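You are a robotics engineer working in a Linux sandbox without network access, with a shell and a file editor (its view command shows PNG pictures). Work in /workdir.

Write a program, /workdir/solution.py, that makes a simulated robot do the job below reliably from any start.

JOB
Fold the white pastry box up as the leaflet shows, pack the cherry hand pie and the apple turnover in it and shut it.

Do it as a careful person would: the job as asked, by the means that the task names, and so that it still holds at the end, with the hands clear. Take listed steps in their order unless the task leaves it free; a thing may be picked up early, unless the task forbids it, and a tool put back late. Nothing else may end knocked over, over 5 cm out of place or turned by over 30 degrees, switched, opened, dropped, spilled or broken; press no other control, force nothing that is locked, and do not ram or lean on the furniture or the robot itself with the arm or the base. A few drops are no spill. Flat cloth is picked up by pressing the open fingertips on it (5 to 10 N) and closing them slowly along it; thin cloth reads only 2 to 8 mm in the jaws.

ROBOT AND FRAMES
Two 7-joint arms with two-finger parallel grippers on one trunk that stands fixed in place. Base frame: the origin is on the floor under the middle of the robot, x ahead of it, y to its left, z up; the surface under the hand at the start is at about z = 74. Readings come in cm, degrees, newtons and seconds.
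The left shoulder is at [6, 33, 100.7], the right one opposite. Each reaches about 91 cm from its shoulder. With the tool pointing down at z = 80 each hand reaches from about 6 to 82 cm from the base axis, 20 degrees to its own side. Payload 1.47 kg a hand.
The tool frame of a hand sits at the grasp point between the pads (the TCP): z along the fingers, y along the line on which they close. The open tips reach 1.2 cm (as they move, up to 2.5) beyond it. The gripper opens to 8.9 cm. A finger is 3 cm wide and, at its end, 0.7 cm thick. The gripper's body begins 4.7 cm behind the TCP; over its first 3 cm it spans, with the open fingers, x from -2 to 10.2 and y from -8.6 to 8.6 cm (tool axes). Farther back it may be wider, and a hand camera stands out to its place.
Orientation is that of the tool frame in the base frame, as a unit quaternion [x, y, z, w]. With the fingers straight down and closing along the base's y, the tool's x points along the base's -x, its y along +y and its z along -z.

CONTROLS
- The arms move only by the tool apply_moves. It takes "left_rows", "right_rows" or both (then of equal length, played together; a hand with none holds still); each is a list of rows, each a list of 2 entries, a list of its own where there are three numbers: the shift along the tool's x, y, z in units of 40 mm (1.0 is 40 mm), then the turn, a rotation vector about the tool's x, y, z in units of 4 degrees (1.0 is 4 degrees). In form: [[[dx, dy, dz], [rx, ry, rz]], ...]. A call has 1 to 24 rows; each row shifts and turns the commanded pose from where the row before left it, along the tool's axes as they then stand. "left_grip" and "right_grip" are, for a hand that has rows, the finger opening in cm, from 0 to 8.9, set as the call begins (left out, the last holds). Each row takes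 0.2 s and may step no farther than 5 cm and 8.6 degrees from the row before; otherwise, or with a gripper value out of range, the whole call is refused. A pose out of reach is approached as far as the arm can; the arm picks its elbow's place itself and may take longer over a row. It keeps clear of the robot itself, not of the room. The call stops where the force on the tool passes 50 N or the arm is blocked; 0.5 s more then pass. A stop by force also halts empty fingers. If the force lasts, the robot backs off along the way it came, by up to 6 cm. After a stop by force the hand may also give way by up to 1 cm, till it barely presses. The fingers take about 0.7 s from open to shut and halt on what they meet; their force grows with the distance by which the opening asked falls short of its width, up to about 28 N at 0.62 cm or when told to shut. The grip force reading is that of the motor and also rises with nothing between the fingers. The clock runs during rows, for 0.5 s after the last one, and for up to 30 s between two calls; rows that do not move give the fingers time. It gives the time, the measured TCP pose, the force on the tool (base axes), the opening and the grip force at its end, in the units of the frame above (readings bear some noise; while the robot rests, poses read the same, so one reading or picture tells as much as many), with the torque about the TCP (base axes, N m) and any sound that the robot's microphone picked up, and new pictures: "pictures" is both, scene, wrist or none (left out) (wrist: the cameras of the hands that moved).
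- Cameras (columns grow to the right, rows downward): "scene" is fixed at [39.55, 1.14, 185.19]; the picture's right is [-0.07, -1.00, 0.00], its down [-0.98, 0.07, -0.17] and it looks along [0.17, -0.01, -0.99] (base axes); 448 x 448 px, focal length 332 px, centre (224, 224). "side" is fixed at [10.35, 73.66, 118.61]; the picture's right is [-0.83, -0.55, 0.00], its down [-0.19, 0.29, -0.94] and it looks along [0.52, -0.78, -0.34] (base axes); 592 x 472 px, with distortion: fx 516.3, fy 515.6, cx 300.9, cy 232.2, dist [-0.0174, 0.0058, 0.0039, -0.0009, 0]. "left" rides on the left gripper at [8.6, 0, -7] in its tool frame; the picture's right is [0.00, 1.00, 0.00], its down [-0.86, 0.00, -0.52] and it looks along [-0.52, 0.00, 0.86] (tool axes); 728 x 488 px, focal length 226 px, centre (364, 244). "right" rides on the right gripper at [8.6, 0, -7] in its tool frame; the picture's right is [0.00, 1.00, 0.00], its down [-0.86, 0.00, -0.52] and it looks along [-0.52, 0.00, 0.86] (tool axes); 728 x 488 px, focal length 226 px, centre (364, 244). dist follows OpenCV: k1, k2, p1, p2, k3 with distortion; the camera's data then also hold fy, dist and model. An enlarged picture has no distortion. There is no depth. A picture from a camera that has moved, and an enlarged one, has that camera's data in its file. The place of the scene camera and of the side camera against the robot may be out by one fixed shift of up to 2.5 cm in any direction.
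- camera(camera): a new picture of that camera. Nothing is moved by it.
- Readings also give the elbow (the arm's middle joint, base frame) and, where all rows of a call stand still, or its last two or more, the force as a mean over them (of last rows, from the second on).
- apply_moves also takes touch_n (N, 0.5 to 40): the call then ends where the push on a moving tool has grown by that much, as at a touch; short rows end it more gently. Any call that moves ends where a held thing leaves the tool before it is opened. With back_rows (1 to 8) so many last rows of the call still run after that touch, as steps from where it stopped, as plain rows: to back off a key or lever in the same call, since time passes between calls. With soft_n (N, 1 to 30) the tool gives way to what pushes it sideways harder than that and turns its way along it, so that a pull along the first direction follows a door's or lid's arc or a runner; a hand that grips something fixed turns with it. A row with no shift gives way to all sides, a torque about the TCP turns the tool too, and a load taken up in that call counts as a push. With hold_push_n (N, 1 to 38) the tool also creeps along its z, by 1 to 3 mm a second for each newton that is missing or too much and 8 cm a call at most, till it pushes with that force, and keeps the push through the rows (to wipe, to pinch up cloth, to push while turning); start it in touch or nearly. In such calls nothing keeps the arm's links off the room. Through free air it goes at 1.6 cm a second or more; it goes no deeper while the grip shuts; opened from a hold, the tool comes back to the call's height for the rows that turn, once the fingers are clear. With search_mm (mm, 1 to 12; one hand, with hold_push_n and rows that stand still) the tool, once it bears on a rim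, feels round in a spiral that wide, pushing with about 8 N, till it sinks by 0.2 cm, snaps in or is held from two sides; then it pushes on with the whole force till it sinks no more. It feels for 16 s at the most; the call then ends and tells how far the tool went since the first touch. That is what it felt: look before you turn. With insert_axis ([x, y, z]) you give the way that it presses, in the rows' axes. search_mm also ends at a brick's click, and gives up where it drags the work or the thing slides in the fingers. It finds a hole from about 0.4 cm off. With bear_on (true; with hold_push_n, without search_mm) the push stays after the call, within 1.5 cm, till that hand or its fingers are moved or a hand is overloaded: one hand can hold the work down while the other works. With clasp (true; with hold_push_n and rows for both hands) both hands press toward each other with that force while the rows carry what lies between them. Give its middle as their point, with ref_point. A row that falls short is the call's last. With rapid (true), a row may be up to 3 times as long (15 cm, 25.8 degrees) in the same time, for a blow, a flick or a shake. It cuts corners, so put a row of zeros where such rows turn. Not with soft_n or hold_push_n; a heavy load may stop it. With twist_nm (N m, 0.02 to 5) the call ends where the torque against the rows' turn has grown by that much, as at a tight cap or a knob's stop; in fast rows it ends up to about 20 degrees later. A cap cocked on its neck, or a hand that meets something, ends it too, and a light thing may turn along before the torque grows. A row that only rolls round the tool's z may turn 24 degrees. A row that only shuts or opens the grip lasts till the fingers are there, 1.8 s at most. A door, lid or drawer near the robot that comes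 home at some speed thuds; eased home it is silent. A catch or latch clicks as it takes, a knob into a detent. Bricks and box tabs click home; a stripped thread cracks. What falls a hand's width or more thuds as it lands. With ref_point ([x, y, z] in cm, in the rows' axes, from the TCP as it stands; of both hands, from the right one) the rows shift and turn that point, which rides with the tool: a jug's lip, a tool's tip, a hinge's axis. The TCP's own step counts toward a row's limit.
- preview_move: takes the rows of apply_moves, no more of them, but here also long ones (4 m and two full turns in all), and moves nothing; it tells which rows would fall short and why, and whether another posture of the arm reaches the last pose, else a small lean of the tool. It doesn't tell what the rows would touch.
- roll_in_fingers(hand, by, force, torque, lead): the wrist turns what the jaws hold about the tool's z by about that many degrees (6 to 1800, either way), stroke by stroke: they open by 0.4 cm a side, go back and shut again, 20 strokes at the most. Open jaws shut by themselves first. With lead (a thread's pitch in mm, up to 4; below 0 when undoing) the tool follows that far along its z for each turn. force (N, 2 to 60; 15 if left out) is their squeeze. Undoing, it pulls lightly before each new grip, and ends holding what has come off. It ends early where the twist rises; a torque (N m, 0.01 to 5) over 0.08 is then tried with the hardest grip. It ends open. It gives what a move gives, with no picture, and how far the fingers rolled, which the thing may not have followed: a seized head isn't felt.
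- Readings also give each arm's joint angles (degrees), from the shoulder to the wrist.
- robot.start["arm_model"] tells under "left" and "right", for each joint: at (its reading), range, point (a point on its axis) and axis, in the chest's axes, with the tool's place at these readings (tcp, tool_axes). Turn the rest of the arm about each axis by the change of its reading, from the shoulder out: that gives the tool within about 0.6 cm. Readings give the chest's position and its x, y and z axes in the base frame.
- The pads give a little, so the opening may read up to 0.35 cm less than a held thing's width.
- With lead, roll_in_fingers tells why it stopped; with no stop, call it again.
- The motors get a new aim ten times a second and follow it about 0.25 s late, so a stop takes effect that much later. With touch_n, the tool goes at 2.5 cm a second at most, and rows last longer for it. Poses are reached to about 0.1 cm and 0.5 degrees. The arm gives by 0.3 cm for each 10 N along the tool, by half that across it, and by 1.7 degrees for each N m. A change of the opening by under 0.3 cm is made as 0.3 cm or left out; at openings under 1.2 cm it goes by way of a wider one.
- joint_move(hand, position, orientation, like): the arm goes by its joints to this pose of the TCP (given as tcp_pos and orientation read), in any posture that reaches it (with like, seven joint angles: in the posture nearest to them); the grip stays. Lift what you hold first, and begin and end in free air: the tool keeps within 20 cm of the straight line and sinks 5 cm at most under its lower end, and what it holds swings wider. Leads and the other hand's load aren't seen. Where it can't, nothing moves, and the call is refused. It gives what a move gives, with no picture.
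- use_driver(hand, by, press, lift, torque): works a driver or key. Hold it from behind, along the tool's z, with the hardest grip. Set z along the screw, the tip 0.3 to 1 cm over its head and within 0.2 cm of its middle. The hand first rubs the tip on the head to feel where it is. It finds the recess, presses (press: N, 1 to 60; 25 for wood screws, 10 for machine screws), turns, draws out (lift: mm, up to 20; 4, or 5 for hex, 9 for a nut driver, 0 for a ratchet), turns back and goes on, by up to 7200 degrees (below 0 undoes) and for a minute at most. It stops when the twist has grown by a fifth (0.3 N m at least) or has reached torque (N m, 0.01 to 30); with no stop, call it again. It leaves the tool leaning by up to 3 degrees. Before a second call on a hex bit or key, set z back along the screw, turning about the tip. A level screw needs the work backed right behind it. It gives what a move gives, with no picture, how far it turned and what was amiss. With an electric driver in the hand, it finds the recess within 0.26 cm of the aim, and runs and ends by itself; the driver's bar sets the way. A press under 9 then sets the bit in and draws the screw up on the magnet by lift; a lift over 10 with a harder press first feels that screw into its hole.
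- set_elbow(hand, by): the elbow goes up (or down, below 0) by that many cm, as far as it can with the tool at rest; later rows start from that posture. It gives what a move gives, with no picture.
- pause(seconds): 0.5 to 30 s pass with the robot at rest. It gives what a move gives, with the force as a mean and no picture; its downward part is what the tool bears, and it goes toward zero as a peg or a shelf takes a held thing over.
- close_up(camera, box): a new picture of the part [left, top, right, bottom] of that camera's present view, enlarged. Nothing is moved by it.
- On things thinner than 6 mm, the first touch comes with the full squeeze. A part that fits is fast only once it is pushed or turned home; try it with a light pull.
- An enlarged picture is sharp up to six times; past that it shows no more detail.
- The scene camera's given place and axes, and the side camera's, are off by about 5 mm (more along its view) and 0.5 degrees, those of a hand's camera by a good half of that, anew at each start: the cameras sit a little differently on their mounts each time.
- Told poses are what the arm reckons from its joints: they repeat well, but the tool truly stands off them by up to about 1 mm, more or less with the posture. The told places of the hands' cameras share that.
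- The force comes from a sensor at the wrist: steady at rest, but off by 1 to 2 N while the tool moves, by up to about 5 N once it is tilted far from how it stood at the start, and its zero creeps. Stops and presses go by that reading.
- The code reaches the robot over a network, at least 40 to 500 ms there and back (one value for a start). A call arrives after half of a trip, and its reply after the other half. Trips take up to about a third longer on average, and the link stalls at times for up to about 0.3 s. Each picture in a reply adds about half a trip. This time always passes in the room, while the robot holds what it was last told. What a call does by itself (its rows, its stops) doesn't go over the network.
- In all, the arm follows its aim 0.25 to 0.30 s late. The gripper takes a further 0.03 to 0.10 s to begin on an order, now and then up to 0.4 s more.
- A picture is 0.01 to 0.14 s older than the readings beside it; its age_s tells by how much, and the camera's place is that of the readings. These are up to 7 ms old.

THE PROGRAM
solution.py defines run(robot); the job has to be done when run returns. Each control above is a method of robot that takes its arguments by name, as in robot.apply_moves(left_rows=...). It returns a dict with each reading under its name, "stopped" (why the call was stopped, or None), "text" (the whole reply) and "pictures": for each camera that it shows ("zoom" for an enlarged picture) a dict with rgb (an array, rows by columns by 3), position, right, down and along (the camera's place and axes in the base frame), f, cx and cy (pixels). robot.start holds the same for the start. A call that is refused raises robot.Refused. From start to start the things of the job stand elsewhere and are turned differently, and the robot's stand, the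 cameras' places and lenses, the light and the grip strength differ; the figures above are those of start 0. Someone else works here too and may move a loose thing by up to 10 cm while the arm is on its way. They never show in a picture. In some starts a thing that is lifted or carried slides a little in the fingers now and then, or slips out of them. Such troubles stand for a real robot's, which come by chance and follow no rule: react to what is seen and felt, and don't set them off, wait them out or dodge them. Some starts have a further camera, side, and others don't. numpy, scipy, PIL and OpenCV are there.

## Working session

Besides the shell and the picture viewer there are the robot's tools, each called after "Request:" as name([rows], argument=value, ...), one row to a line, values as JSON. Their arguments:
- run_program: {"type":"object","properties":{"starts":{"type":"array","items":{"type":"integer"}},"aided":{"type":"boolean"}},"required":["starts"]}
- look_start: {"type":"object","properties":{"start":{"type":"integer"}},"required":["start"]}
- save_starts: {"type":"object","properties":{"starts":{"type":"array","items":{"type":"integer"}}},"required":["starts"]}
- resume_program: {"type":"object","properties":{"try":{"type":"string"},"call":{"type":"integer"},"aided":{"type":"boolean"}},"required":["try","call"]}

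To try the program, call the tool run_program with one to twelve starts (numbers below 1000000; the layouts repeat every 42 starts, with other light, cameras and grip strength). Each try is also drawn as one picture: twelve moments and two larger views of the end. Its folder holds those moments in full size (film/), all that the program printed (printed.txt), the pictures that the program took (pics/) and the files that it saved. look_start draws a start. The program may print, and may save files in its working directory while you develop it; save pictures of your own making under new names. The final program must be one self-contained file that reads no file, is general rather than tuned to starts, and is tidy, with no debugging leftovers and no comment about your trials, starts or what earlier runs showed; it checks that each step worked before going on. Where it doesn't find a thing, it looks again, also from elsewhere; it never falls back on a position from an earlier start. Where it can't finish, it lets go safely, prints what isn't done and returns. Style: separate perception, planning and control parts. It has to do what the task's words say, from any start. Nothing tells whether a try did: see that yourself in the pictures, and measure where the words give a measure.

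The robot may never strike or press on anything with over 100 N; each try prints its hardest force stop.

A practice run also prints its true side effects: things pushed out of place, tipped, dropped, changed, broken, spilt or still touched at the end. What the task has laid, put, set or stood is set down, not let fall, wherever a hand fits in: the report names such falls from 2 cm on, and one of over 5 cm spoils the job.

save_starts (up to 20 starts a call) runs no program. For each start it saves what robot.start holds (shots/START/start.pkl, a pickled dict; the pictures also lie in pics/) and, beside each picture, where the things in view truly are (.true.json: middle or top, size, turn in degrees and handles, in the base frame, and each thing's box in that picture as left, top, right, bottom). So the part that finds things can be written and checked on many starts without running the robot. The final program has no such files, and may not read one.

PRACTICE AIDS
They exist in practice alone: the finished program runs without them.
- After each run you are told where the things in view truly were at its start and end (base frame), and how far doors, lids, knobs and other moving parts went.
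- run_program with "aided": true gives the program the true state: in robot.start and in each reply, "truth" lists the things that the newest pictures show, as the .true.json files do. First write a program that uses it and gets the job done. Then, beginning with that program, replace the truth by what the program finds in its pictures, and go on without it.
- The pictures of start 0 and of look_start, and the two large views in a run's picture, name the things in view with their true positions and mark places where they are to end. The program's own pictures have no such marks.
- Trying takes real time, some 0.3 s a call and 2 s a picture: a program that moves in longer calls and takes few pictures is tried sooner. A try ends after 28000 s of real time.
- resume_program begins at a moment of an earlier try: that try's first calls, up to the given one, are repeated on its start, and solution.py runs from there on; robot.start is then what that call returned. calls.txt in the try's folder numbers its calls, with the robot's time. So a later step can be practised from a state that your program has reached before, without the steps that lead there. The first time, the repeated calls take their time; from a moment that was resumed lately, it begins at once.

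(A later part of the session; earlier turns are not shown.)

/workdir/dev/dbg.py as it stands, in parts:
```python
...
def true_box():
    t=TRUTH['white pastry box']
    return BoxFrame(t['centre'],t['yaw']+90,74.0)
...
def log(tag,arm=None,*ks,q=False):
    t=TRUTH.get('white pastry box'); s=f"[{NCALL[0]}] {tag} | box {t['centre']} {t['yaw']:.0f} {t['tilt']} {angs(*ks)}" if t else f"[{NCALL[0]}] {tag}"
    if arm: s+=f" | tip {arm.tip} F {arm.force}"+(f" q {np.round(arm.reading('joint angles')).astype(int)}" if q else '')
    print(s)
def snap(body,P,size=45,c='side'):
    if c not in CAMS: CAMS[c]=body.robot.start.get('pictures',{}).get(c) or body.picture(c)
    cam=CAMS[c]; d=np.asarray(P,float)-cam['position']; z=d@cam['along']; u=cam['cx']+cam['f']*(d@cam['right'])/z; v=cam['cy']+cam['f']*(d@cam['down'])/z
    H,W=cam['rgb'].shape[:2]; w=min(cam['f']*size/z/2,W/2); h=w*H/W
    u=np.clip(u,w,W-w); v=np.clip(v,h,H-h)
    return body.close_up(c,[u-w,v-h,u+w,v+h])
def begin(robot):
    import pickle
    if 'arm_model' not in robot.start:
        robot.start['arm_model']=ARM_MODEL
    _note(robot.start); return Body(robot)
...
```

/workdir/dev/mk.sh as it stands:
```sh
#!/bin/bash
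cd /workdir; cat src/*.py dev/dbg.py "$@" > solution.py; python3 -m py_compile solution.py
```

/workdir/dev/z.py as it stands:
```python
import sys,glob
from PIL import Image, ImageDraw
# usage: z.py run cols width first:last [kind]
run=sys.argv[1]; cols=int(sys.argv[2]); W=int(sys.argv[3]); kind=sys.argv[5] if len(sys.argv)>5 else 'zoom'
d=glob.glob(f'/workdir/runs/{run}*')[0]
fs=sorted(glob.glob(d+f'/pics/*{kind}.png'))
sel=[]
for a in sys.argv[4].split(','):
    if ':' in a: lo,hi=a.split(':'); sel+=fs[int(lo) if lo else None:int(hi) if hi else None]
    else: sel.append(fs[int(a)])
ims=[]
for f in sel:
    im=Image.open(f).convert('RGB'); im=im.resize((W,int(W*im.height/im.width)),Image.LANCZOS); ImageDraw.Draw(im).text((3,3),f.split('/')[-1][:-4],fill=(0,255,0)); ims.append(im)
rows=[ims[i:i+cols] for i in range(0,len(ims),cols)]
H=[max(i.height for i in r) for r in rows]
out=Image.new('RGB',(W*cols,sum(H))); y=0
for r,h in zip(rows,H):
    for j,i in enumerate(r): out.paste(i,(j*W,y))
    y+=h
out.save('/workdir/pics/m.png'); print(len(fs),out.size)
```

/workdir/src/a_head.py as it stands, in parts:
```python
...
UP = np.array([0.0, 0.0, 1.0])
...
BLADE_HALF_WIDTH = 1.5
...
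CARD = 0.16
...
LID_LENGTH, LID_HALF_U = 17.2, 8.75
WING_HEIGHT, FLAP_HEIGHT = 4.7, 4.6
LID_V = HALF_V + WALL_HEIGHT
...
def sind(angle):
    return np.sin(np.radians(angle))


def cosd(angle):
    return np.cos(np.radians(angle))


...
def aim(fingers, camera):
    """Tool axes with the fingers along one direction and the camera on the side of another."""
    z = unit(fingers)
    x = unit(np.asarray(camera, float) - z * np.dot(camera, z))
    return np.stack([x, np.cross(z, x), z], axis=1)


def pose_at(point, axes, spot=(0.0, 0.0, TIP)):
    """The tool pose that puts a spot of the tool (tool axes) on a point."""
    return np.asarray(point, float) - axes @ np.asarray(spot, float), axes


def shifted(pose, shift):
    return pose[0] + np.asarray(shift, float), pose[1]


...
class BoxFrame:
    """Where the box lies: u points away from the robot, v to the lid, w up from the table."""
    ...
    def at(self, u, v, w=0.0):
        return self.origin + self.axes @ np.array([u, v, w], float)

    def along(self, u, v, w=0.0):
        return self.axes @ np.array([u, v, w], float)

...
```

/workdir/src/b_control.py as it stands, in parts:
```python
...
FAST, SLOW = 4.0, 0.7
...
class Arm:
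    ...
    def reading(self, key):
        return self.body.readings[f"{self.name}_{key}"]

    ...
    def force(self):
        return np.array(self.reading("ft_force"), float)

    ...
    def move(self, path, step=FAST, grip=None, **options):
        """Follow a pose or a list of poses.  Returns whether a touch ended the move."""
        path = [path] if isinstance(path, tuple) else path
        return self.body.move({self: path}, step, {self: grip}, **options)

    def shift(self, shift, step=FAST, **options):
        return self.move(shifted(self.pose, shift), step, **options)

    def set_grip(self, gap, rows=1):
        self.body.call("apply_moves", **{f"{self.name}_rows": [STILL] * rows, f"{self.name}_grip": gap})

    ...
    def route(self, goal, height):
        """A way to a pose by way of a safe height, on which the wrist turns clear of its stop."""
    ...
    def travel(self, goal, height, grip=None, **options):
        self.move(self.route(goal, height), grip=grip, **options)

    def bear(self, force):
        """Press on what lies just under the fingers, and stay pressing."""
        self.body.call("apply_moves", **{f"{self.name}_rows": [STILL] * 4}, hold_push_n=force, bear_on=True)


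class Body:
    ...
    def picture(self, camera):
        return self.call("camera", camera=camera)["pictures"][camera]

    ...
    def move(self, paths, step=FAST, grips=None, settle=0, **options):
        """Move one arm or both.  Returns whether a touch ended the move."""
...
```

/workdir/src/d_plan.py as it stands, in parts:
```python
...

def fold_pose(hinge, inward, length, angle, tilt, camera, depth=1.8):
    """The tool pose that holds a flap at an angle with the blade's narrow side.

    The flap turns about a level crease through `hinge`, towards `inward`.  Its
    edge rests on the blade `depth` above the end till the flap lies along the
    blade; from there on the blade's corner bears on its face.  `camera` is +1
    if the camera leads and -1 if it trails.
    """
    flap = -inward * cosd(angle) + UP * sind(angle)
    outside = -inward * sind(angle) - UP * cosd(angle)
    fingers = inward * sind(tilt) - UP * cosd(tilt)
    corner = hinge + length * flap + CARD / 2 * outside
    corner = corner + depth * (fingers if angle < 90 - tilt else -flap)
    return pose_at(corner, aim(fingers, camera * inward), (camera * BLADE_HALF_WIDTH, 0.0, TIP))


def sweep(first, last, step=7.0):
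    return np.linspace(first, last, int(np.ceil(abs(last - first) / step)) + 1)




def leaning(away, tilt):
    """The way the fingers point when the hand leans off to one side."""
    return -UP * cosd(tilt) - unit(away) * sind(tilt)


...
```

Request:
resume_program(try="015_start4", call=166, aided=true)

```text
start 4: the program ran to its end; ended at 368 s after 14 calls; force stops 0; side effects: pie box is still touched; picture: runs/016_start4/film.png
truly, at the start (base frame, cm): white pastry box middle [57.3, 5.6, 74.1], turned 1.0 degrees; cherry hand pie middle [65.4, 49.8, 75.0], turned 150.0 degrees; white pastry box inside top [57.3, 5.7, 74.2], turned 1.0 degrees; apple turnover middle [78.4, -24.9, 75.0], turned -129.0 degrees
truly, at the end (base frame, cm): white pastry box middle [51.6, -8.3, 74.1], turned -1.0 degrees; cherry hand pie middle [65.4, 49.8, 75.0], turned 150.0 degrees; white pastry box inside top [51.6, -8.2, 74.2], turned -1.0 degrees; apple turnover middle [78.4, -24.9, 75.0], turned -129.0 degrees; white pastry box inner wall middle [51.4, -18.2, 79.9], turned to 76.3 degrees (shut 90.0, open 0.0); white pastry box back wall middle [51.8, 3.4, 74.2], turned to 2.0 degrees (shut 90.0, open 0.0); white pastry box wall top middle [51.4, -20.7, 78.6], turned to 28.9 degrees (shut 90.0, open 0.0); white pastry box right back ear middle [58.2, 0.8, 76.9], turned to 79.5 degrees (shut 90.0, open 0.0); white pastry box left back ear middle [45.4, 1.2, 76.9], turned to 77.1 degrees (shut 90.0, open 0.0); white pastry box front wall middle [51.4, -19.0, 76.2], turned to 51.7 degrees (shut 90.0, open 0.0); white pastry box left front ear middle [45.2, -17.1, 76.9], turned to 86.4 degrees (shut 90.0, open 0.0); white pastry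 box right front ear middle [57.8, -17.4, 76.9], turned to 85.8 degrees (shut 90.0, open 0.0); white pastry box right side middle [60.8, -8.5, 76.8], turned to 87.2 degrees (shut 90.0, open 0.0); white pastry box left side middle [42.4, -8.2, 76.8], turned to 88.1 degrees (shut 90.0, open 0.0); white pastry box lid middle [52.0, 14.7, 74.2], turned to -2.5 degrees (shut 90.0, open 0.0); white pastry box right lid wing middle [62.9, 14.9, 74.3], turned to 1.3 degrees (shut 90.0, open 0.0)
truly, parts that move: white pastry box back wall turns from 90 (shut) to 0 (open) degrees: 2 at the start, 2 to 2 on the way, 2 at the end; white pastry box inner wall turns from 90 (shut) to 0 (open) degrees: 40.4 at the start, 40.4 to 128.5 on the way, 76.3 at the end; white pastry box right back ear turns from 90 (shut) to 0 (open) degrees: 79.5 at the start, 79.5 to 79.5 on the way, 79.5 at the end; white pastry box left back ear turns from 90 (shut) to 0 (open) degrees: 77.1 at the start, 77.1 to 77.1 on the way, 77.1 at the end; white pastry box wall top turns from 90 (shut) to 0 (open) degrees: 0.9 at the start, 0.9 to 55.4 on the way, 28.9 at the end; white pastry box right side turns from 90 (shut) to 0 (open) degrees: 77.2 at the start, 77.2 to 88.2 on the way, 87.2 at the end; white pastry box left side turns from 90 (shut) to 0 (open) degrees: 77.5 at the start, 77.5 to 88.2 on the way, 88.1 at the end; white pastry box front wall turns from 90 (shut) to 0 (open) degrees: 43.9 at the start, 43.9 to 91.8 on the way, 51.7 at the end
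-24.9, 75.0], 'size': [9.5, 5.1, 2.0], 'yaw': -129.0, 'tilt': 0, 'foot_top_z': [74.0, 76.0]}
{'name': 'white pastry box inner wall', 'centre': [51.4, -18.2, 79.9], 'handles': [[51.5, -16.5, 80.6]], 'moves': 'turns', 'axis': [-1.0, 0.02, 0.0], 'pivot': [51.4, -20.7, 78.8], 'now': 76.3, 'shut_open': [90.0, 0.0]}
{'name': 'white pastry box front wall', 'centre': [51.4, -19.0, 76.2], 'moves': 'turns', 'axis': [-1.0, 0.02, 0.0], 'pivot': [51.4, -17.3, 74.1], 'now': 51.7, 'shut_open': [90.0, 0.0]}
{'name': 'white pastry box wall top', 'centre': [51.4, -20.7, 78.6], 'moves': 'turns', 'axis': [-1.0, 0.02, 0.0], 'pivot': [51.4, -20.6, 78.3], 'now': 28.9, 'shut_open': [90.0, 0.0]}
{'name': 'white pastry box back wall', 'centre': [51.8, 3.4, 74.2], 'moves': 'turns', 'axis': [1.0, -0.02, 0.0], 'pivot': [51.8, 0.6, 74.1], 'now': 2.0, 'shut_open': [90.0, 0.0]}
{'name': 'white pastry box right front ear', 'centre': [57.8, -17.4, 76.9], 'handles': [[55.5, -17.5, 76.6]], 'moves': 'turns', 'axis': [-0.05, 0.0, -1.0], 'pivot': [60.7, -17.2, 76.8], 'now': 85.8, 'shut_open': [90.0, 0.0]}
{'name': 'white pastry box left front ear', 'centre': [45.2, -17.1, 76.9], 'handles': [[47.5, -17.3, 75.9]], 'moves': 'turns', 'axis': [-0.03, 0.0, 1.0], 'pivot': [42.3, -16.9, 76.8], 'now': 86.5, 'shut_open': [90.0, 0.0]}
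{'name': 'white pastry box right back ear', 'centre': [58.2, 0.8, 76.9], 'handles': [[56.0, 1.3, 76.6]], 'moves': 'turns', 'axis': [0.05, 0.0, 1.0], 'pivot': [61.0, 0.2, 76.8], 'now': 79.5, 'shut_open': [90.0, 0.0]}
{'name': 'white pastry box left back ear', 'centre': [45.4, 1.2, 76.9], 'handles': [[47.6, 1.6, 75.8]], 'moves': 'turns', 'axis': [0.03, 0.0, -1.0], 'pivot': [42.6, 0.6, 76.8], 'now': 77.1, 'shut_open': [90.0, 0.0]}
{'name': 'white pastry box right side', 'centre': [60.8, -8.5, 76.8], 'moves': 'turns', 'axis': [-0.02, -1.0, 0.0], 'pivot': [60.7, -8.5, 74.1], 'now': 87.2, 'shut_open': [90.0, 0.0]}
{'name': 'white pastry box left side', 'centre': [42.4, -8.2, 76.8], 'moves': 'turns', 'axis': [0.02, 1.0, 0.0], 'pivot': [42.5, -8.2, 74.1], 'now': 88.1, 'shut_open': [90.0, 0.0]}
{'name': 'white pastry box lid', 'centre': [52.0, 14.7, 74.2], 'moves': 'turns', 'axis': [1.0, -0.02, 0.0], 'pivot': [51.9, 6.0, 74.3], 'now': -2.5, 'shut_open': [90.0, 0.0]}
{'name': 'white pastry box right lid wing', 'centre': [62.9, 14.9, 74.3], 'handles': [[64.7, 16.1, 74.3]], 'moves': 'turns', 'axis': [-0.02, -1.0, 0.01], 'pivot': [60.8, 14.5, 74.2], 'now': 1.3, 'shut_open': [90.0, 0.0]}
```

```bash
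cd /workdir && head -30 runs/016_start4/printed.txt | cut -c1-220;  python3 dev/z.py 016 2 600 -3,-2
```

```text
[4] down | box [51.6, -8.3, 74.1] -1 0 LS=88 LFE=90 RFE=90 FW=90 WT=55 IW=125 | tip [ 51.36 -17.06  75.25] F [-6.  -2.4  7.7]
0.65 28.1
[6] down | box [51.6, -8.3, 74.1] -1 0 LS=88 LFE=90 RFE=90 FW=90 WT=55 IW=125 | tip [ 51.39 -17.05  75.23] F [-7.1 -2.8 15.4]
0.65 28.1
[8] down | box [51.6, -8.3, 74.1] -1 0 LS=88 LFE=90 RFE=90 FW=90 WT=55 IW=124 | tip [ 51.4  -17.05  75.22] F [-9.4 -5.1 21.5]
0.65 27.7
[10] down | box [51.6, -8.3, 74.1] -1 0 LS=88 LFE=90 RFE=90 FW=90 WT=55 IW=124 | tip [ 51.43 -17.02  75.2 ] F [-13.   -6.4  27.9]
0.65 28.2
3.48 times; it has an f, cx and cy of its own
[12] open | box [51.6, -8.3, 74.1] -1 0 LS=88 LFE=90 RFE=90 FW=90 WT=45 IW=118 | tip [ 51.46 -17.03  75.21] F [-0.4  0.6  1. ]
[14] end | box [51.6, -8.3, 74.1] -1 0 LS=88 RS=87 LFE=86 RFE=86 LBE=77 RBE=80 FW=52 WT=29 IW=76 BW=2 LID=-2 | tip [ 51.36 -17.01  81.98] F [-0.1  0.3 -0.4]
{'name': 'white pastry box', 'centre': [51.6, -8.3, 74.1], 'size': [18.2, 17.9, 0.2], 'yaw': -1.0, 'tilt': 0, 'foot_top_z': [74.0, 74.2]}
{'name': 'cherry hand pie', 'centre': [65.4, 49.8, 75.0], 'size': [9.3, 4.9, 2.0], 'yaw': 150.0, 'tilt': 0, 'foot_top_z': [74.0, 76.0]}
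{'name': 'white pastry box inside', 'top': [51.6, -8.2, 74.2], 'size': [15.6, 14.6], 'yaw': -1.0}
{'name': 'apple turnover', 'centre': [78.4, -24.9, 75.0], 'size': [9.5, 5.1, 2.0], 'yaw': -129.0, 'tilt': 0, 'foot_top_z': [74.0, 76.0]}
{'name': 'white pastry box inner wall', 'centre': [51.4, -18.2, 79.9], 'handles': [[51.5, -16.5, 80.6]], 'moves': 'turns', 'axis': [-1.0, 0.02, 0.0], 'pivot': [51.4, -20.7, 78.8], 'now': 76.3, 'shut_open': [90.0, 0.0]}
{'name': 'white pastry box front wall', 'centre': [51.4, -19.0, 76.2], 'moves': 'turns', 'axis': [-1.0, 0.02, 0.0], 'pivot': [51.4, -17.3, 74.1], 'now': 51.7, 'shut_open': [90.0, 0.0]}
{'name': 'white pastry box wall top', 'centre': [51.4, -20.7, 78.6], 'moves': 'turns', 'axis': [-1.0, 0.02, 0.0], 'pivot': [51.4, -20.6, 78.3], 'now': 28.9, 'shut_open': [90.0, 0.0]}
{'name': 'white pastry box back wall', 'centre': [51.8, 3.4, 74.2], 'moves': 'turns', 'axis': [1.0, -0.02, 0.0], 'pivot': [51.8, 0.6, 74.1], 'now': 2.0, 'shut_open': [90.0, 0.0]}
{'name': 'white pastry box right front ear', 'centre': [57.8, -17.4, 76.9], 'handles': [[55.5, -17.5, 76.6]], 'moves': 'turns', 'axis': [-0.05, 0.0, -1.0], 'pivot': [60.7, -17.2, 76.8], 'now': 85.8, 'shut_open': [90.0, 0
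{'name': 'white pastry box left front ear', 'centre': [45.2, -17.1, 76.9], 'handles': [[47.5, -17.3, 75.9]], 'moves': 'turns', 'axis': [-0.03, 0.0, 1.0], 'pivot': [42.3, -16.9, 76.8], 'now': 86.5, 'shut_open': [90.0, 0.0
{'name': 'white pastry box right back ear', 'centre': [58.2, 0.8, 76.9], 'handles': [[56.0, 1.3, 76.6]], 'moves': 'turns', 'axis': [0.05, 0.0, 1.0], 'pivot': [61.0, 0.2, 76.8], 'now': 79.5, 'shut_open': [90.0, 0.0]}
{'name': 'white pastry box left back ear', 'centre': [45.4, 1.2, 76.9], 'handles': [[47.6, 1.6, 75.8]], 'moves': 'turns', 'axis': [0.03, 0.0, -1.0], 'pivot': [42.6, 0.6, 76.8], 'now': 77.1, 'shut_open': [90.0, 0.0]}
{'name': 'white pastry box right side', 'centre': [60.8, -8.5, 76.8], 'moves': 'turns', 'axis': [-0.02, -1.0, 0.0], 'pivot': [60.7, -8.5, 74.1], 'now': 87.2, 'shut_open': [90.0, 0.0]}
{'name': 'white pastry box left side', 'centre': [42.4, -8.2, 76.8], 'moves': 'turns', 'axis': [0.02, 1.0, 0.0], 'pivot': [42.5, -8.2, 74.1], 'now': 88.1, 'shut_open': [90.0, 0.0]}
{'name': 'white pastry box lid', 'centre': [52.0, 14.7, 74.2], 'moves': 'turns', 'axis': [1.0, -0.02, 0.0], 'pivot': [51.9, 6.0, 74.3], 'now': -2.5, 'shut_open': [90.0, 0.0]}
{'name': 'white pastry box right lid wing', 'centre': [62.9, 14.9, 74.3], 'handles': [[64.7, 16.1, 74.3]], 'moves': 'turns', 'axis': [-0.02, -1.0, 0.01], 'pivot': [60.8, 14.5, 74.2], 'now': 1.3, 'shut_open': [90.0, 0.0]}
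7 (1200, 482)
```

View /workdir/pics/m.png

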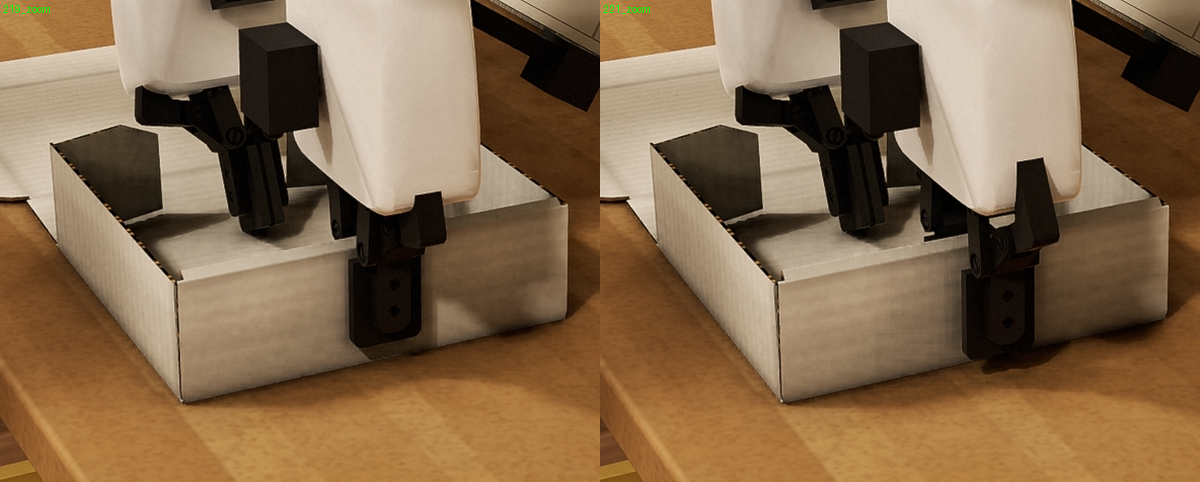

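```bash
cd /workdir && cat > dev/e13.py <<'EOF'
def run(robot):
    b=begin(robot); b.picture('scene'); B=true_box(); F,L=b.right,b.left
    V=B.at(-3,-8,4); K=('LS','LFE','RFE','FW','WT','IW')
    F.set_grip(1.3); F.shift(B.along(5.5,0,0.3),1.0); F.set_grip(0.75,3); snap(b,V,26); log('loose',F,*K); print(F.gap,F.reading('grasp_force'))
    L.shift(9*UP)
    ax=aim(leaning(-B.u*0.6+B.v*0.8,25),B.v)
    L.travel(pose_at(B.at(-5,-8.7,7),ax),86); log('L over',L,q=True)
    L.move(shifted(L.pose,-2*UP),0.15,touch_n=3); snap(b,V,26); log('touch',L,*K)
    for i in range(5):
        L.move([shifted(L.pose,-0.3*UP)],0.15,settle=2); snap(b,V,26); log('down',L,*K); print(F.gap,F.reading('grasp_force'))
        if L.force[2]>30: break
    F.set_grip(0,3); snap(b,V,26); log('squeeze',F,*K); print(F.gap,F.reading('grasp_force'))
    L.shift(5*UP); F.set_grip(3); snap(b,V,26); log('open',F,*K)
    F.shift(8*UP); snap(b,V,26); log('end',F)
EOF
dev/mk.sh dev/e13.py
```

```text
(no output)
```

Request:
resume_program(try="015_start4", call=166, aided=true)

```text
start 4: the program ran to its end; ended at 388 s after 27 calls; force stops 0; side effects: none; picture: runs/017_start4/film.png
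truly, at the start (base frame, cm): white pastry box middle [57.3, 5.6, 74.1], turned 1.0 degrees; cherry hand pie middle [65.4, 49.8, 75.0], turned 150.0 degrees; white pastry box inside top [57.3, 5.7, 74.2], turned 1.0 degrees; apple turnover middle [78.4, -24.9, 75.0], turned -129.0 degrees
truly, at the end (base frame, cm): white pastry box middle [51.7, -9.4, 74.1], turned -1.0 degrees; cherry hand pie middle [65.4, 49.8, 75.0], turned 150.0 degrees; white pastry box inside top [51.7, -9.3, 74.2], turned -1.0 degrees; apple turnover middle [78.4, -24.9, 75.0], turned -129.0 degrees; white pastry box inner wall middle [51.7, -19.2, 79.6], turned to 76.4 degrees (shut 90.0, open 0.0); white pastry box left front ear middle [45.4, -18.3, 76.9], turned to 86.5 degrees (shut 90.0, open 0.0); white pastry box right front ear middle [58.0, -18.4, 76.9], turned to 85.8 degrees (shut 90.0, open 0.0); white pastry box wall top middle [51.6, -21.7, 78.6], turned to 34.5 degrees (shut 90.0, open 0.0); white pastry box front wall middle [51.6, -20.1, 76.2], turned to 51.7 degrees (shut 90.0, open 0.0); white pastry box left side middle [42.6, -9.3, 76.8], turned to 88.1 degrees (shut 90.0, open 0.0); white pastry box right side middle [61.0, -9.5, 76.8], turned to 87.2 degrees (shut 90.0, open 0.0); white pastry box left back ear middle [45.4, 0.0, 76.9], turned to 76.9 degrees (shut 90.0, open 0.0); white pastry box right back ear middle [58.2, -0.2, 76.9], turned to 79.2 degrees (shut 90.0, open 0.0); white pastry box back wall middle [51.8, 2.3, 74.2], turned to 1.9 degrees (shut 90.0, open 0.0); white pastry box lid middle [52.0, 13.6, 74.3], turned to -1.8 degrees (shut 90.0, open 0.0); white pastry box left lid wing middle [41.1, 14.0, 74.3], turned to 0.3 degrees (shut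 90.0, open 0.0)
truly, parts that move: white pastry box inner wall turns from 90 (shut) to 0 (open) degrees: 126.2 at the start, 76.4 to 126.8 on the way, 76.4 at the end; white pastry box front wall turns from 90 (shut) to 0 (open) degrees: 90.5 at the start, 51.7 to 90.5 on the way, 51.7 at the end; white pastry box wall top turns from 90 (shut) to 0 (open) degrees: 53.3 at the start, 34.5 to 66.4 on the way, 34.5 at the end; white pastry box back wall turns from 90 (shut) to 0 (open) degrees: 2 at the start, 1.9 to 2.1 on the way, 1.9 at the end; white pastry box right front ear turns from 90 (shut) to 0 (open) degrees: 90 at the start, 85.8 to 90 on the way, 85.8 at the end; white pastry box left front ear turns from 90 (shut) to 0 (open) degrees: 90 at the start, 86.5 to 90 on the way, 86.5 at the end; white pastry box right back ear turns from 90 (shut) to 0 (open) degrees: 79.5 at the start, 79.2 to 79.5 on the way, 79.2 at the end; white pastry box left back ear turns from 90 (shut) to 0 (open) degrees: 77.1 at the start, 76.9 to 77.1 on the way, 76.9 at the end
[6] loose | box [51.6, -8.3, 74.1] -1 0 LS=88 LFE=90 RFE=90 FW=90 WT=51 IW=126 | tip [ 56.9  -17.08  75.46] F [ 0.4 -0.7  0.1]
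0.82 2.4
[8] L over | box [51.6, -8.3, 74.1] -1 0 LS=88 RS=88 LFE=90 RFE=90 LBE=77 RBE=80 FW=90 WT=52 IW=125 BW=2 LID=-2 | tip [ 46.42 -17.05  81.15] F [ 0.2 -0.6 -0.5] q [ 48  28   3 113   1  14 136]
[10] touch | box [51.6, -8.3, 74.1] -1 0 LS=88 LFE=90 RFE=90 FW=90 WT=52 IW=125 | tip [ 46.46 -16.85  79.92] F [ 0.5 -0.2  0.6]
[12] down | box [51.6, -8.3, 74.1] -1 0 LS=88 LFE=90 RFE=90 FW=90 WT=52 IW=125 | tip [ 46.47 -16.89  79.87] F [-0.8  1.1  3.9]
0.75 1.6
[14] down | box [51.6, -8.3, 74.2] -1 0 LS=88 LFE=90 RFE=90 FW=90 WT=53 IW=125 | tip [ 46.46 -16.96  79.82] F [-1.2  1.6  7.3]
0.75 1.5
[16] down | box [51.6, -8.3, 74.2] -1 1 LS=88 LFE=90 RFE=90 FW=90 WT=53 IW=124 | tip [ 46.46 -17.03  79.8 ] F [-3.4  3.1 11.4]
0.82 2.1
[18] down | box [51.6, -8.3, 74.3] -1 1 LS=88 LFE=90 RFE=90 FW=90 WT=55 IW=123 | tip [ 46.48 -17.07  79.78] F [-4.   4.  14.9]
0.82 2.0
[20] down | box [51.6, -8.3, 74.3] -1 1 LS=88 LFE=90 RFE=90 FW=90 WT=62 IW=117 | tip [ 46.5  -17.11  79.77] F [-4.8  4.7 17. ]
0.75 2.6
[22] squeeze | box [51.6, -8.4, 74.1] 0 0 LS=88 LFE=90 RFE=90 FW=90 WT=66 IW=114 | tip [ 56.96 -17.2   75.46] F [ 1.7 -3.2  0.2]
0.65 28.0
[25] open | box [51.6, -9.3, 74.1] -1 0 LS=88 LFE=90 RFE=90 FW=88 WT=48 IW=103 | tip [ 56.9  -17.05  75.48] F [-0.2  0.1  0.7]
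[27] end | box [51.7, -9.4, 74.1] -1 0 LS=88 RS=87 LFE=86 RFE=86 LBE=77 RBE=79 FW=52 WT=34 IW=76 BW=2 LID=-2 | tip [ 56.93 -17.    83.51] F [-0.2  0.2  0. ]
```

```bash
cd /workdir && cat > dev/e14.py <<'EOF'
def run(robot):
    b=begin(robot); b.picture('scene'); B=true_box(); F,L=b.right,b.left
    V=B.at(-3,-8,4); K=('LS','LFE','RFE','FW','WT','IW')
    for i in range(9):
        L.move([shifted(L.pose,-0.3*UP)],0.15,settle=2); snap(b,V,26); log('down',L,*K); print(F.gap,F.reading('grasp_force'),F.force)
        if L.force[2]>36: break
    F.set_grip(0,3); snap(b,V,26); log('squeeze',F,*K); print(F.gap,F.reading('grasp_force'))
    L.shift(5*UP); F.set_grip(3); snap(b,V,26); log('open',F,*K)
    F.shift(8*UP); snap(b,V,26); log('end',F)
EOF
dev/mk.sh dev/e14.py
```

```text
(no output)
```

Request:
resume_program(try="017_start4", call=186, aided=true)

```text
start 4: the program ran to its end; ended at 412 s after 23 calls; force stops 0; side effects: none; picture: runs/018_start4/film.png
truly, at the start (base frame, cm): white pastry box middle [57.3, 5.6, 74.1], turned 1.0 degrees; cherry hand pie middle [65.4, 49.8, 75.0], turned 150.0 degrees; white pastry box inside top [57.3, 5.7, 74.2], turned 1.0 degrees; apple turnover middle [78.4, -24.9, 75.0], turned -129.0 degrees
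truly, at the end (base frame, cm): white pastry box middle [51.7, -8.2, 74.1], turned -1.0 degrees; cherry hand pie middle [65.4, 49.8, 75.0], turned 150.0 degrees; white pastry box inside top [51.7, -8.1, 74.2], turned -1.0 degrees; apple turnover middle [78.4, -24.9, 75.0], turned -129.0 degrees; white pastry box left front ear middle [45.3, -16.8, 76.8], turned to 89.6 degrees (shut 90.0, open 0.0); white pastry box wall top middle [51.5, -17.0, 79.5], turned to 95.3 degrees (shut 90.0, open 0.0); white pastry box inner wall middle [51.5, -16.7, 76.8], turned to 83.9 degrees (shut 90.0, open 0.0); white pastry box front wall middle [51.5, -17.2, 76.8], turned to 89.5 degrees (shut 90.0, open 0.0); white pastry box right front ear middle [57.7, -17.1, 76.8], turned to 89.6 degrees (shut 90.0, open 0.0); white pastry box left side middle [42.6, -8.1, 76.8], turned to 89.9 degrees (shut 90.0, open 0.0); white pastry box right side middle [60.8, -8.4, 76.8], turned to 89.9 degrees (shut 90.0, open 0.0); white pastry box left back ear middle [45.5, 1.3, 76.8], turned to 77.0 degrees (shut 90.0, open 0.0); white pastry box right back ear middle [58.1, 0.9, 76.8], turned to 79.4 degrees (shut 90.0, open 0.0); white pastry box back wall middle [51.9, 3.5, 74.2], turned to 2.0 degrees (shut 90.0, open 0.0); white pastry box lid middle [52.1, 14.7, 74.2], turned to -2.4 degrees (shut 90.0, open 0.0); white pastry box left lid wing middle [41.2, 15.3, 74.2], turned to 0.1 degrees (shut 90.0, open 0.0)
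truly, parts that move: white pastry box inner wall turns from 90 (shut) to 0 (open) degrees: 126.2 at the start, 82.5 to 126.8 on the way, 83.9 at the end; white pastry box front wall turns from 90 (shut) to 0 (open) degrees: 90.5 at the start, 89.5 to 90.5 on the way, 89.5 at the end; white pastry box wall top turns from 90 (shut) to 0 (open) degrees: 53.3 at the start, 45.9 to 98 on the way, 95.3 at the end; white pastry box back wall turns from 90 (shut) to 0 (open) degrees: 2 at the start, 2 to 2.1 on the way, 2 at the end; white pastry box right front ear turns from 90 (shut) to 0 (open) degrees: 90 at the start, 89.6 to 90 on the way, 89.6 at the end; white pastry box left front ear turns from 90 (shut) to 0 (open) degrees: 90 at the start, 89.6 to 90 on the way, 89.6 at the end; white pastry box right back ear turns from 90 (shut) to 0 (open) degrees: 79.5 at the start, 79.4 to 79.5 on the way, 79.4 at the end; white pastry box left back ear turns from 90 (shut) to 0 (open) degrees: 77.1 at the start, 77 to 77.1 on the way, 77 at the end
   !! 2 heard: click, click
[4] down | box [51.6, -8.4, 74.3] 0 1 LS=89 LFE=90 RFE=90 FW=90 WT=90 IW=91 | tip [ 46.54 -17.14  79.56] F [-5.1  5.4 18.5]
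0.75 1.7 [ 2.2 -3.5 -0.7]
[6] down | box [51.6, -8.4, 74.3] 0 2 LS=89 LFE=90 RFE=90 FW=90 WT=90 IW=91 | tip [ 46.59 -17.24  79.57] F [-6.3  6.  22.2]
0.75 2.1 [ 2.5 -3.9 -0.9]
[8] down | box [51.5, -8.4, 74.4] 0 2 LS=89 LFE=90 RFE=90 FW=90 WT=90 IW=90 | tip [ 46.64 -17.29  79.55] F [-6.7  6.4 25.8]
0.82 2.3 [ 3.1 -4.  -1.2]
[10] down | box [51.5, -8.5, 74.4] 1 2 LS=89 LFE=90 RFE=90 FW=90 WT=92 IW=89 | tip [ 46.65 -17.4   79.56] F [-7.1  6.8 29.2]
0.85 4.1 [ 3.6 -4.2 -1.3]
[12] down | box [51.5, -8.5, 74.4] 1 2 LS=90 LFE=90 RFE=90 FW=90 WT=94 IW=86 | tip [ 46.69 -17.46  79.54] F [-7.3  7.2 31.8]
0.85 4.2 [ 4.2 -4.4 -1.6]
[14] down | box [51.5, -8.6, 74.6] 1 3 LS=90 LFE=90 RFE=90 FW=90 WT=98 IW=83 | tip [ 46.7  -17.57  79.48] F [-8.5  8.  35.2]
0.92 5.2 [ 4.5 -5.2  0.1]
[16] down | box [51.5, -8.6, 74.6] 1 3 LS=90 LFE=90 RFE=90 FW=90 WT=98 IW=82 | tip [ 46.7  -17.62  79.47] F [-9.3  8.2 38.8]
0.95 5.5 [ 4.6 -5.5 -0.1]
[18] squeeze | box [51.5, -8.6, 74.6] 1 3 LS=90 LFE=90 RFE=90 FW=90 WT=98 IW=82 | tip [ 57.03 -17.4   75.46] F [ 4.4 -5.6 -0.1]
0.95 5.6
[21] open | box [51.7, -8.2, 74.1] -1 0 LS=90 LFE=90 RFE=90 FW=90 WT=95 IW=84 | tip [ 56.87 -17.06  75.47] F [-0.2  0.1 -0.1]
[23] end | box [51.7, -8.2, 74.1] -1 0 LS=90 RS=90 LFE=90 RFE=90 LBE=77 RBE=79 FW=90 WT=95 IW=84 BW=2 LID=-2 | tip [ 56.87 -17.04  83.43] F [ 0.3  0.2 -0.5]
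```

```bash
cd /workdir && cat > dev/e15.py <<'EOF'
def hold(arm,P,axes,N=15,h=88):
    arm.travel(pose_at(P+0.6*UP,axes),h,grip=0); arm.bear(N)
def carry(b,F,B,T):
    g=lambda X:(X.at(0,-8.75,5),aim(-UP,X.u))
    F.travel(shifted(g(B),5*UP),86,grip=4); F.move(g(B),2); F.set_grip(0); F.move(g(T),1.5); F.set_grip(3); F.shift(6*UP)
def run(robot):
    b=begin(robot); b.picture('scene'); B=true_box(); F,L=b.right,b.left
    L.shift(B.along(-5,25,3))
    carry(b,F,B,BoxFrame((47.8,-12),90,74)); b.picture('scene'); B=true_box(); log('moved'); V=B.at(0,20,4)
    hold(F,B.at(12,22),aim(-UP,-B.v),15); b.picture('scene'); B=true_box(); log('hold',F,q=True)
    def lift(a): return fold_pose(B.at(LID_HALF_U,26,CARD/2),B.u,2*LID_HALF_U+WING_HEIGHT,a,20,1)
    L.travel(shifted(lift(0),-1.5*B.u),88); log('L at',L,q=True)
    L.move([shifted(lift(a),0.15*B.u) for a in sweep(0,52,2)],1.0,settle=2); snap(b,V,55); log('T',L,q=True)
    L.move([lift(a) for a in sweep(52,0,3)],1.5); L.shift(-2*B.u); F.shift(9*UP); F.shift(-6*B.v); b.picture('scene'); log('released',F); B=true_box()
    hold(L,B.at(-2,27),aim(leaning(B.v,20),B.v),15,86); b.picture('scene'); B=true_box(); log('hold',L,q=True)
    def f(a): return fold_pose(B.at(LID_HALF_U,21.5,CARD/2),-B.u,WING_HEIGHT,a,0,-1,depth=1.2)
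    F.travel(shifted(f(19),1.5*B.u),86)
    F.move([f(a) for a in sweep(19,172,6)],1.0,settle=2); snap(b,V,45); log('far',F)
    F.move([f(a) for a in sweep(172,75,10)],1.5); F.shift(7*UP); b.picture('scene'); log('rel',F)
    L.shift(10*UP); L.shift(B.along(-12,6,0))
    hold(F,B.at(1,18),aim(leaning(-B.v,20),-B.v),15,86); b.picture('scene'); log('hold',F,q=True); B=true_box()
    def n(a): return fold_pose(B.at(-LID_HALF_U,26,CARD/2),B.u,WING_HEIGHT,a,20,1,depth=1.3)
    L.travel(shifted(n(0),-1.5*B.u),86)
    L.move([shifted(n(a),0.15*B.u) for a in sweep(0,60,5)]+[n(a) for a in sweep(66,172,6)],1.0,settle=2); snap(b,V,45); log('near',L)
    L.move([n(a) for a in sweep(172,75,10)],1.5); L.shift(9*UP); F.shift(10*UP); b.picture('scene'); log('rel',L); B=true_box()
    carry(b,F,B,BoxFrame((40.8,-12),90,74)); b.picture('scene'); B=true_box(); log('moved')
    hold(F,B.at(2,19),aim(leaning(-B.v,20),-B.v),15,86); b.picture('scene'); log('hold',F,q=True); B=true_box()
    def p(a,u): return fold_pose(B.at(u,LID_V+LID_LENGTH,CARD/2),-B.v,FLAP_HEIGHT,a,20,-1,depth=1.3)
    L.travel(shifted(p(0,-6.4),1.5*B.v),86); log('L at',L,q=True)
    L.move([shifted(p(a,-6.4),-0.15*B.v) for a in sweep(0,50,5)]+[p(55,-3)]+[p(a,-1) for a in sweep(60,172,6)],1.0,settle=2); snap(b,V,45); log('flap',L)
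    L.move([p(a,-1) for a in sweep(172,75,10)],1.5); L.shift(9*UP); F.shift(10*UP); b.picture('scene'); log('rel',L); B=true_box()
    carry(b,F,B,BoxFrame((47,-12),90,74)); snap(b,V,55); log('moved')
EOF
dev/mk.sh dev/e15.py
```

```text
(no output)
```

Request:
resume_program(try="018_start4", call=209, aided=true)

```text
start 4: the program crashed; ended at 496 s after 35 calls; force stops 1, the hardest at 50 N; side effects: pie box lid is still touched; picture: runs/019_start4/film.png
truly, at the start (base frame, cm): white pastry box middle [57.3, 5.6, 74.1], turned 1.0 degrees; cherry hand pie middle [65.4, 49.8, 75.0], turned 150.0 degrees; white pastry box inside top [57.3, 5.7, 74.2], turned 1.0 degrees; apple turnover middle [78.4, -24.9, 75.0], turned -129.0 degrees
truly, at the end (base frame, cm): white pastry box middle [48.1, -12.0, 74.2], turned 0.0 degrees; cherry hand pie middle [65.4, 49.8, 75.0], turned 150.0 degrees; white pastry box inside top [48.1, -11.8, 74.3], turned 0.0 degrees; apple turnover middle [78.4, -24.9, 75.0], turned -129.0 degrees; white pastry box back wall middle [48.1, -0.3, 74.1], turned to 0.6 degrees (shut 90.0, open 0.0); white pastry box lid middle [48.1, 11.0, 74.1], turned to -0.0 degrees (shut 90.0, open 0.0); white pastry box right back ear middle [54.4, -2.7, 76.8], turned to 79.4 degrees (shut 90.0, open 0.0); white pastry box left back ear middle [41.8, -2.6, 76.8], turned to 77.0 degrees (shut 90.0, open 0.0); white pastry box right lid wing middle [59.0, 11.4, 74.5], turned to 9.7 degrees (shut 90.0, open 0.0); white pastry box left lid wing middle [37.2, 11.4, 74.2], turned to 1.4 degrees (shut 90.0, open 0.0); white pastry box lid flap middle [48.1, 21.9, 74.1], turned to 0.8 degrees (shut 90.0, open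 0.0); white pastry box right side middle [57.3, -11.9, 76.9], turned to 89.9 degrees (shut 90.0, open 0.0); white pastry box left side middle [39.0, -11.9, 76.9], turned to 89.9 degrees (shut 90.0, open 0.0); white pastry box inner wall middle [48.2, -20.4, 77.0], turned to 85.3 degrees (shut 90.0, open 0.0); white pastry box wall top middle [48.2, -20.6, 79.7], turned to 93.9 degrees (shut 90.0, open 0.0); white pastry box front wall middle [48.2, -20.9, 77.0], turned to 89.5 degrees (shut 90.0, open 0.0)
truly, parts that move: white pastry box right front ear turns from 90 (shut) to 0 (open) degrees: 89.7 at the start, 89.6 to 89.7 on the way, 89.6 at the end; white pastry box left front ear turns from 90 (shut) to 0 (open) degrees: 89.7 at the start, 89.6 to 89.7 on the way, 89.6 at the end; white pastry box inner wall turns from 90 (shut) to 0 (open) degrees: 117 at the start, 82.5 to 117 on the way, 85.3 at the end; white pastry box front wall turns from 90 (shut) to 0 (open) degrees: 90.1 at the start, 89.5 to 90.1 on the way, 89.5 at the end; white pastry box wall top turns from 90 (shut) to 0 (open) degrees: 61.5 at the start, 61.5 to 98 on the way, 93.9 at the end; white pastry box right side turns from 90 (shut) to 0 (open) degrees: 88.4 at the start, 88.4 to 89.9 on the way, 89.9 at the end; white pastry box left side turns from 90 (shut) to 0 (open) degrees: 88.4 at the start, 88.4 to 89.9 on the way, 89.9 at the end; white pastry box right back ear turns from 90 (shut) to 0 (open) degrees: 79.5 at the start, 79.4 to 79.5 on the way, 79.4 at the end
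0 LFE=90 RFE=90 LBE=77 FW=90 WT=94 IW=85 BW=2 LID=-2
[12] hold | box [48.0, -11.9, 74.3] 0 1 LS=90 RS=90 LFE=90 LBE=77 RBE=79 WT=94 | tip [59.99 10.16 74.16] F [-4.4 -4.  14.8] q [ 46  60 -13  61  12  61 123]
[13] L at | box [48.0, -11.9, 74.3] 0 1 LS=90 RS=90 RFE=90 LBE=77 RBE=79 IW=85 | tip [32.2  14.09 71.77] F [ 0.6 -0.2 -0.2] q [ 11   5  20 159 -95  12 125]
[17] T | box [51.6, -11.8, 81.3] 0 51 LS=90 RS=90 RFE=90 LBE=77 RBE=79 IW=85 LW=4 RW=48 | tip [42.35 14.12 89.31] F [ 0.1  0.1 -0.5] q [ 32 -20  -1 152 -19  32  46]
[22] released | box [48.0, -11.8, 74.1] 0 0 LS=90 RS=90 RFE=90 LBE=77 RBE=79 WT=94 IW=85 LID=-2 RW=10 | tip [60.02  4.04 81.91] F [-0.1 -0.1 -0.3]
[25] hold | box [48.2, -11.9, 74.2] 0 1 LS=90 RS=90 RFE=90 LBE=77 RBE=79 WT=94 IW=85 RW=10 | tip [46.08 15.13 74.59] F [-3.2  3.9 14.7] q [ 35  15 -16 138  50  30  65]
   !! 26 right hand out of reach, approached as far as the arm can: row 13 (row 13: the arm is stretched; short by 0.6 cm and 6.0 degrees)
[29] far | box [48.2, -11.9, 74.2] 0 1 LS=90 RS=90 RFE=90 LBE=77 RBE=79 WT=94 IW=85 RW=10 | tip [55.02  9.57 74.65] F [-0.3  0.  -0.2]
[32] rel | box [48.2, -11.9, 74.2] 0 1 LS=90 RS=90 RFE=90 LBE=77 RBE=79 WT=94 RW=10 | tip [59.67  9.61 84.43] F [-0.3  0.2 -0.2]
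Traceback (most recent call last):
  File "solution.py", line 385, in run
    hold(F,B.at(1,18),aim(leaning(-B.v,20),-B.v),15,86); b.picture('scene'); log('hold',F,q=True); B=true_box()
    ~~~~^^^^^^^^^^^^^^^^^^^^^^^^^^^^^^^^^^^^^^^^^^^^^^^
  File "solution.py", line 366, in hold
    arm.travel(pose_at(P+0.6*UP,axes),h,grip=0); arm.bear(N)
    ~~~~~~~~~~^^^^^^^^^^^^^^^^^^^^^^^^^^^^^^^^^
  File "solution.py", line 223, in travel
    self.move(self.route(goal, height), grip=grip, **options)
    ~~~~~~~~~^^^^^^^^^^^^^^^^^^^^^^^^^^^^^^^^^^^^^^^^^^^^^^^^
  File "solution.py", line 192, in move
    return self.body.move({self: path}, step, {self: grip}, **options)
           ~~~~~~~~~~~~~~^^^^^^^^^^^^^^^^^^^^^^^^^^^^^^^^^^^^^^^^^^^^^
  File "solution.py", line 281, in move
    raise Trouble(f"a move was stopped ({stopped})")
<run_path>.Trouble: a move was stopped (stopped in row 15 (right hand): the force on the tool passed its limit at 50 N (the readings are from after the stop); the commanded pose is now the measured one)
```

View /workdir/runs/019_start4/film.png

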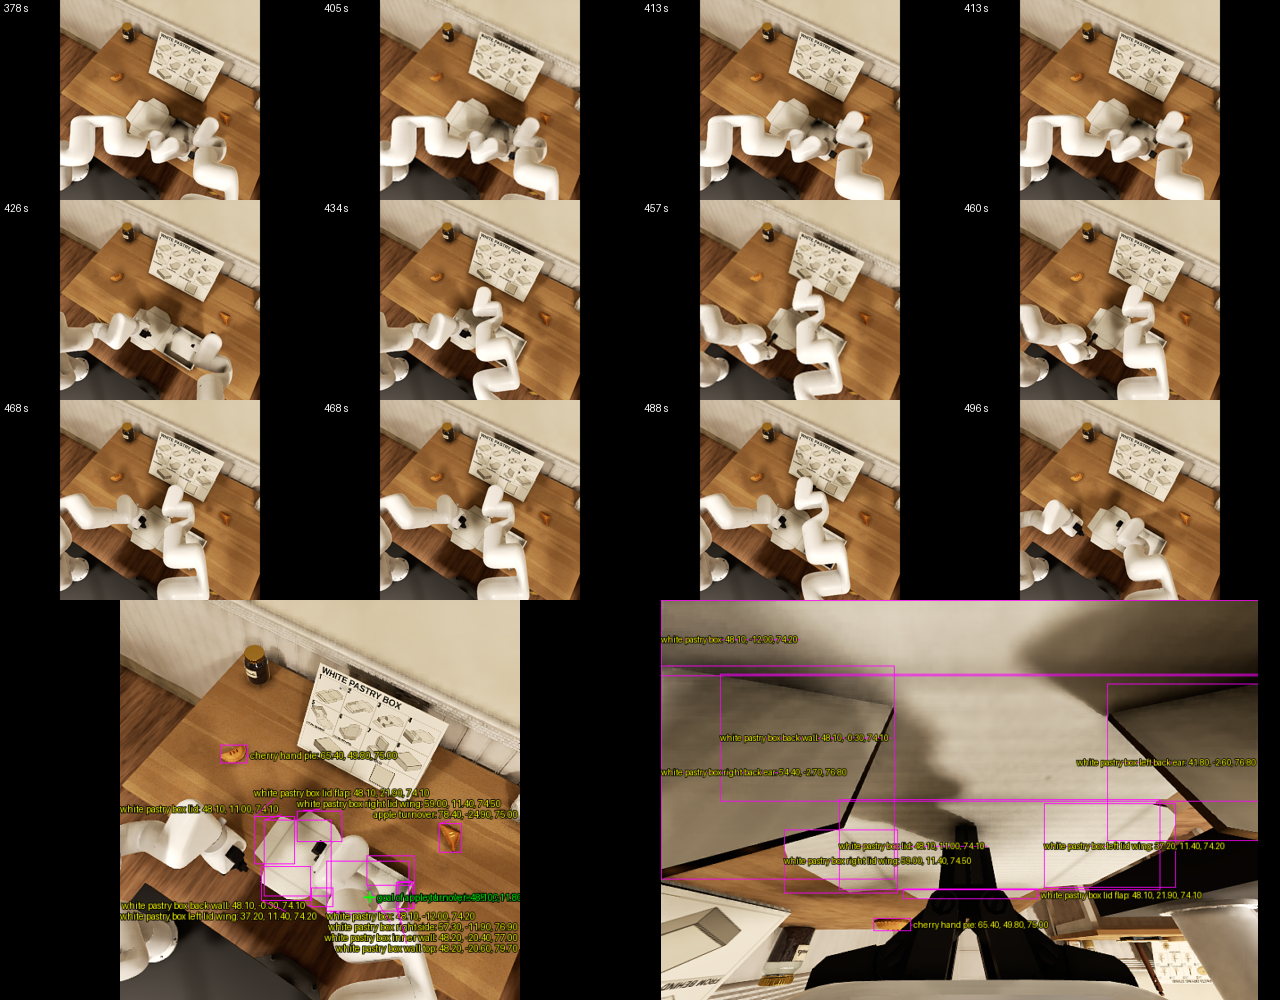

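```bash
cd /workdir && python3 - <<'EOF'
s=open('/workdir/src/b_control.py').read()
s=s.replace('''        self.move(self.route(goal, height), grip=grip, **options)
''','''        """Go to a pose through free air; the last bit is slow and straight down."""
        self.move(self.route(shifted(goal, 1.5 * UP), height), grip=grip, **options)
        self.move(goal, SLOW)
''')
open('/workdir/src/b_control.py','w').write(s)
s=open('/workdir/src/d_plan.py').read()
s=s.replace('''    corner = corner + depth * (fingers if angle < 90 - tilt else -flap)
''','''    depth = min(depth, (corner[2] - floor) / cosd(tilt))
    corner = corner + depth * (fingers if angle < 90 - tilt else -flap)
''').replace("camera, depth=1.8):","camera, depth=1.8, floor=0.0):").replace('''    depth = min(depth, (corner[2] - floor) / cosd(tilt))
''','''    if angle < 90 - tilt:
        depth = min(depth, (corner[2] - floor - 2 * BLADE_HALF_WIDTH * sind(tilt)) / cosd(tilt))
''')
open('/workdir/src/d_plan.py','w').write(s)
EOF
cat > dev/e16.py <<'EOF'
def hold(arm,P,axes,N=15,h=88):
    arm.travel(pose_at(P+1.0*UP,axes),h,grip=0); arm.bear(N)
def carry(b,F,B,T):
    g=lambda X:(X.at(0,-8.75,5),aim(-UP,X.u))
    F.move(F.route(shifted(g(B),5*UP),86),grip=4); F.move(g(B),2); F.set_grip(0); F.move(g(T),1.5); F.set_grip(3); F.shift(6*UP)
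def run(robot):
    b=begin(robot); b.picture('scene'); B=true_box(); F,L=b.right,b.left
    L.shift(B.along(0,12,14))
    carry(b,F,B,BoxFrame((41.2,-20),90,74)); b.picture('scene'); B=true_box(); log('moved'); V=B.at(0,20,4)
    hold(L,B.at(-1,28),aim(leaning(B.v,20),B.v),15,86); b.picture('scene'); B=true_box(); log('hold',L,q=True)
    def f(a): return fold_pose(B.at(LID_HALF_U,21.5,CARD/2),-B.u,WING_HEIGHT,a,0,-1,depth=1.2,floor=74.1)
    F.travel(shifted(f(10),1.0*B.u),86)
    F.move([shifted(f(a),-0.1*B.u) for a in sweep(10,40,3)]+[f(a) for a in sweep(45,172,6)],1.0,settle=8); snap(b,V,45); log('far',F)
    F.move([f(a) for a in sweep(172,75,10)],1.5); F.shift(7*UP); b.picture('scene'); log('rel',F)
    L.shift(10*UP); L.shift(B.along(-6,12,0))
    hold(F,B.at(2,20),aim(leaning(-B.v,10),B.u),15,86); b.picture('scene'); log('hold',F,q=True); B=true_box()
    def n(a): return fold_pose(B.at(-LID_HALF_U,27.5,CARD/2),B.u,WING_HEIGHT,a,20,1,depth=1.3)
    L.travel(shifted(n(0),-1.5*B.u),86); log('L at',L,q=True)
    L.move([shifted(n(a),0.15*B.u) for a in sweep(0,60,5)]+[n(a) for a in sweep(66,172,6)],1.0,settle=8); snap(b,V,45); log('near',L)
    L.move([n(a) for a in sweep(172,75,10)],1.5); L.shift(9*UP); b.picture('scene'); log('rel',L); B=true_box()
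    def p(a,u): return fold_pose(B.at(u,LID_V+LID_LENGTH,CARD/2),-B.v,FLAP_HEIGHT,a,20,-1,depth=1.3)
    L.travel(shifted(p(0,-6.4),1.5*B.v),86); log('L at',L,q=True)
    L.move([shifted(p(a,-6.4),-0.15*B.v) for a in sweep(0,50,5)]+[p(55,-3)]+[p(a,-1) for a in sweep(60,172,6)],1.0,settle=8); snap(b,V,45); log('flap',L)
    L.move([p(a,-1) for a in sweep(172,75,10)],1.5); L.shift(9*UP); F.shift(10*UP); b.picture('scene'); log('rel',L); B=true_box()
    carry(b,F,B,BoxFrame((47,-12),90,74)); snap(b,V,55); log('moved')
EOF
dev/mk.sh dev/e16.py
```

```text
(no output)
```

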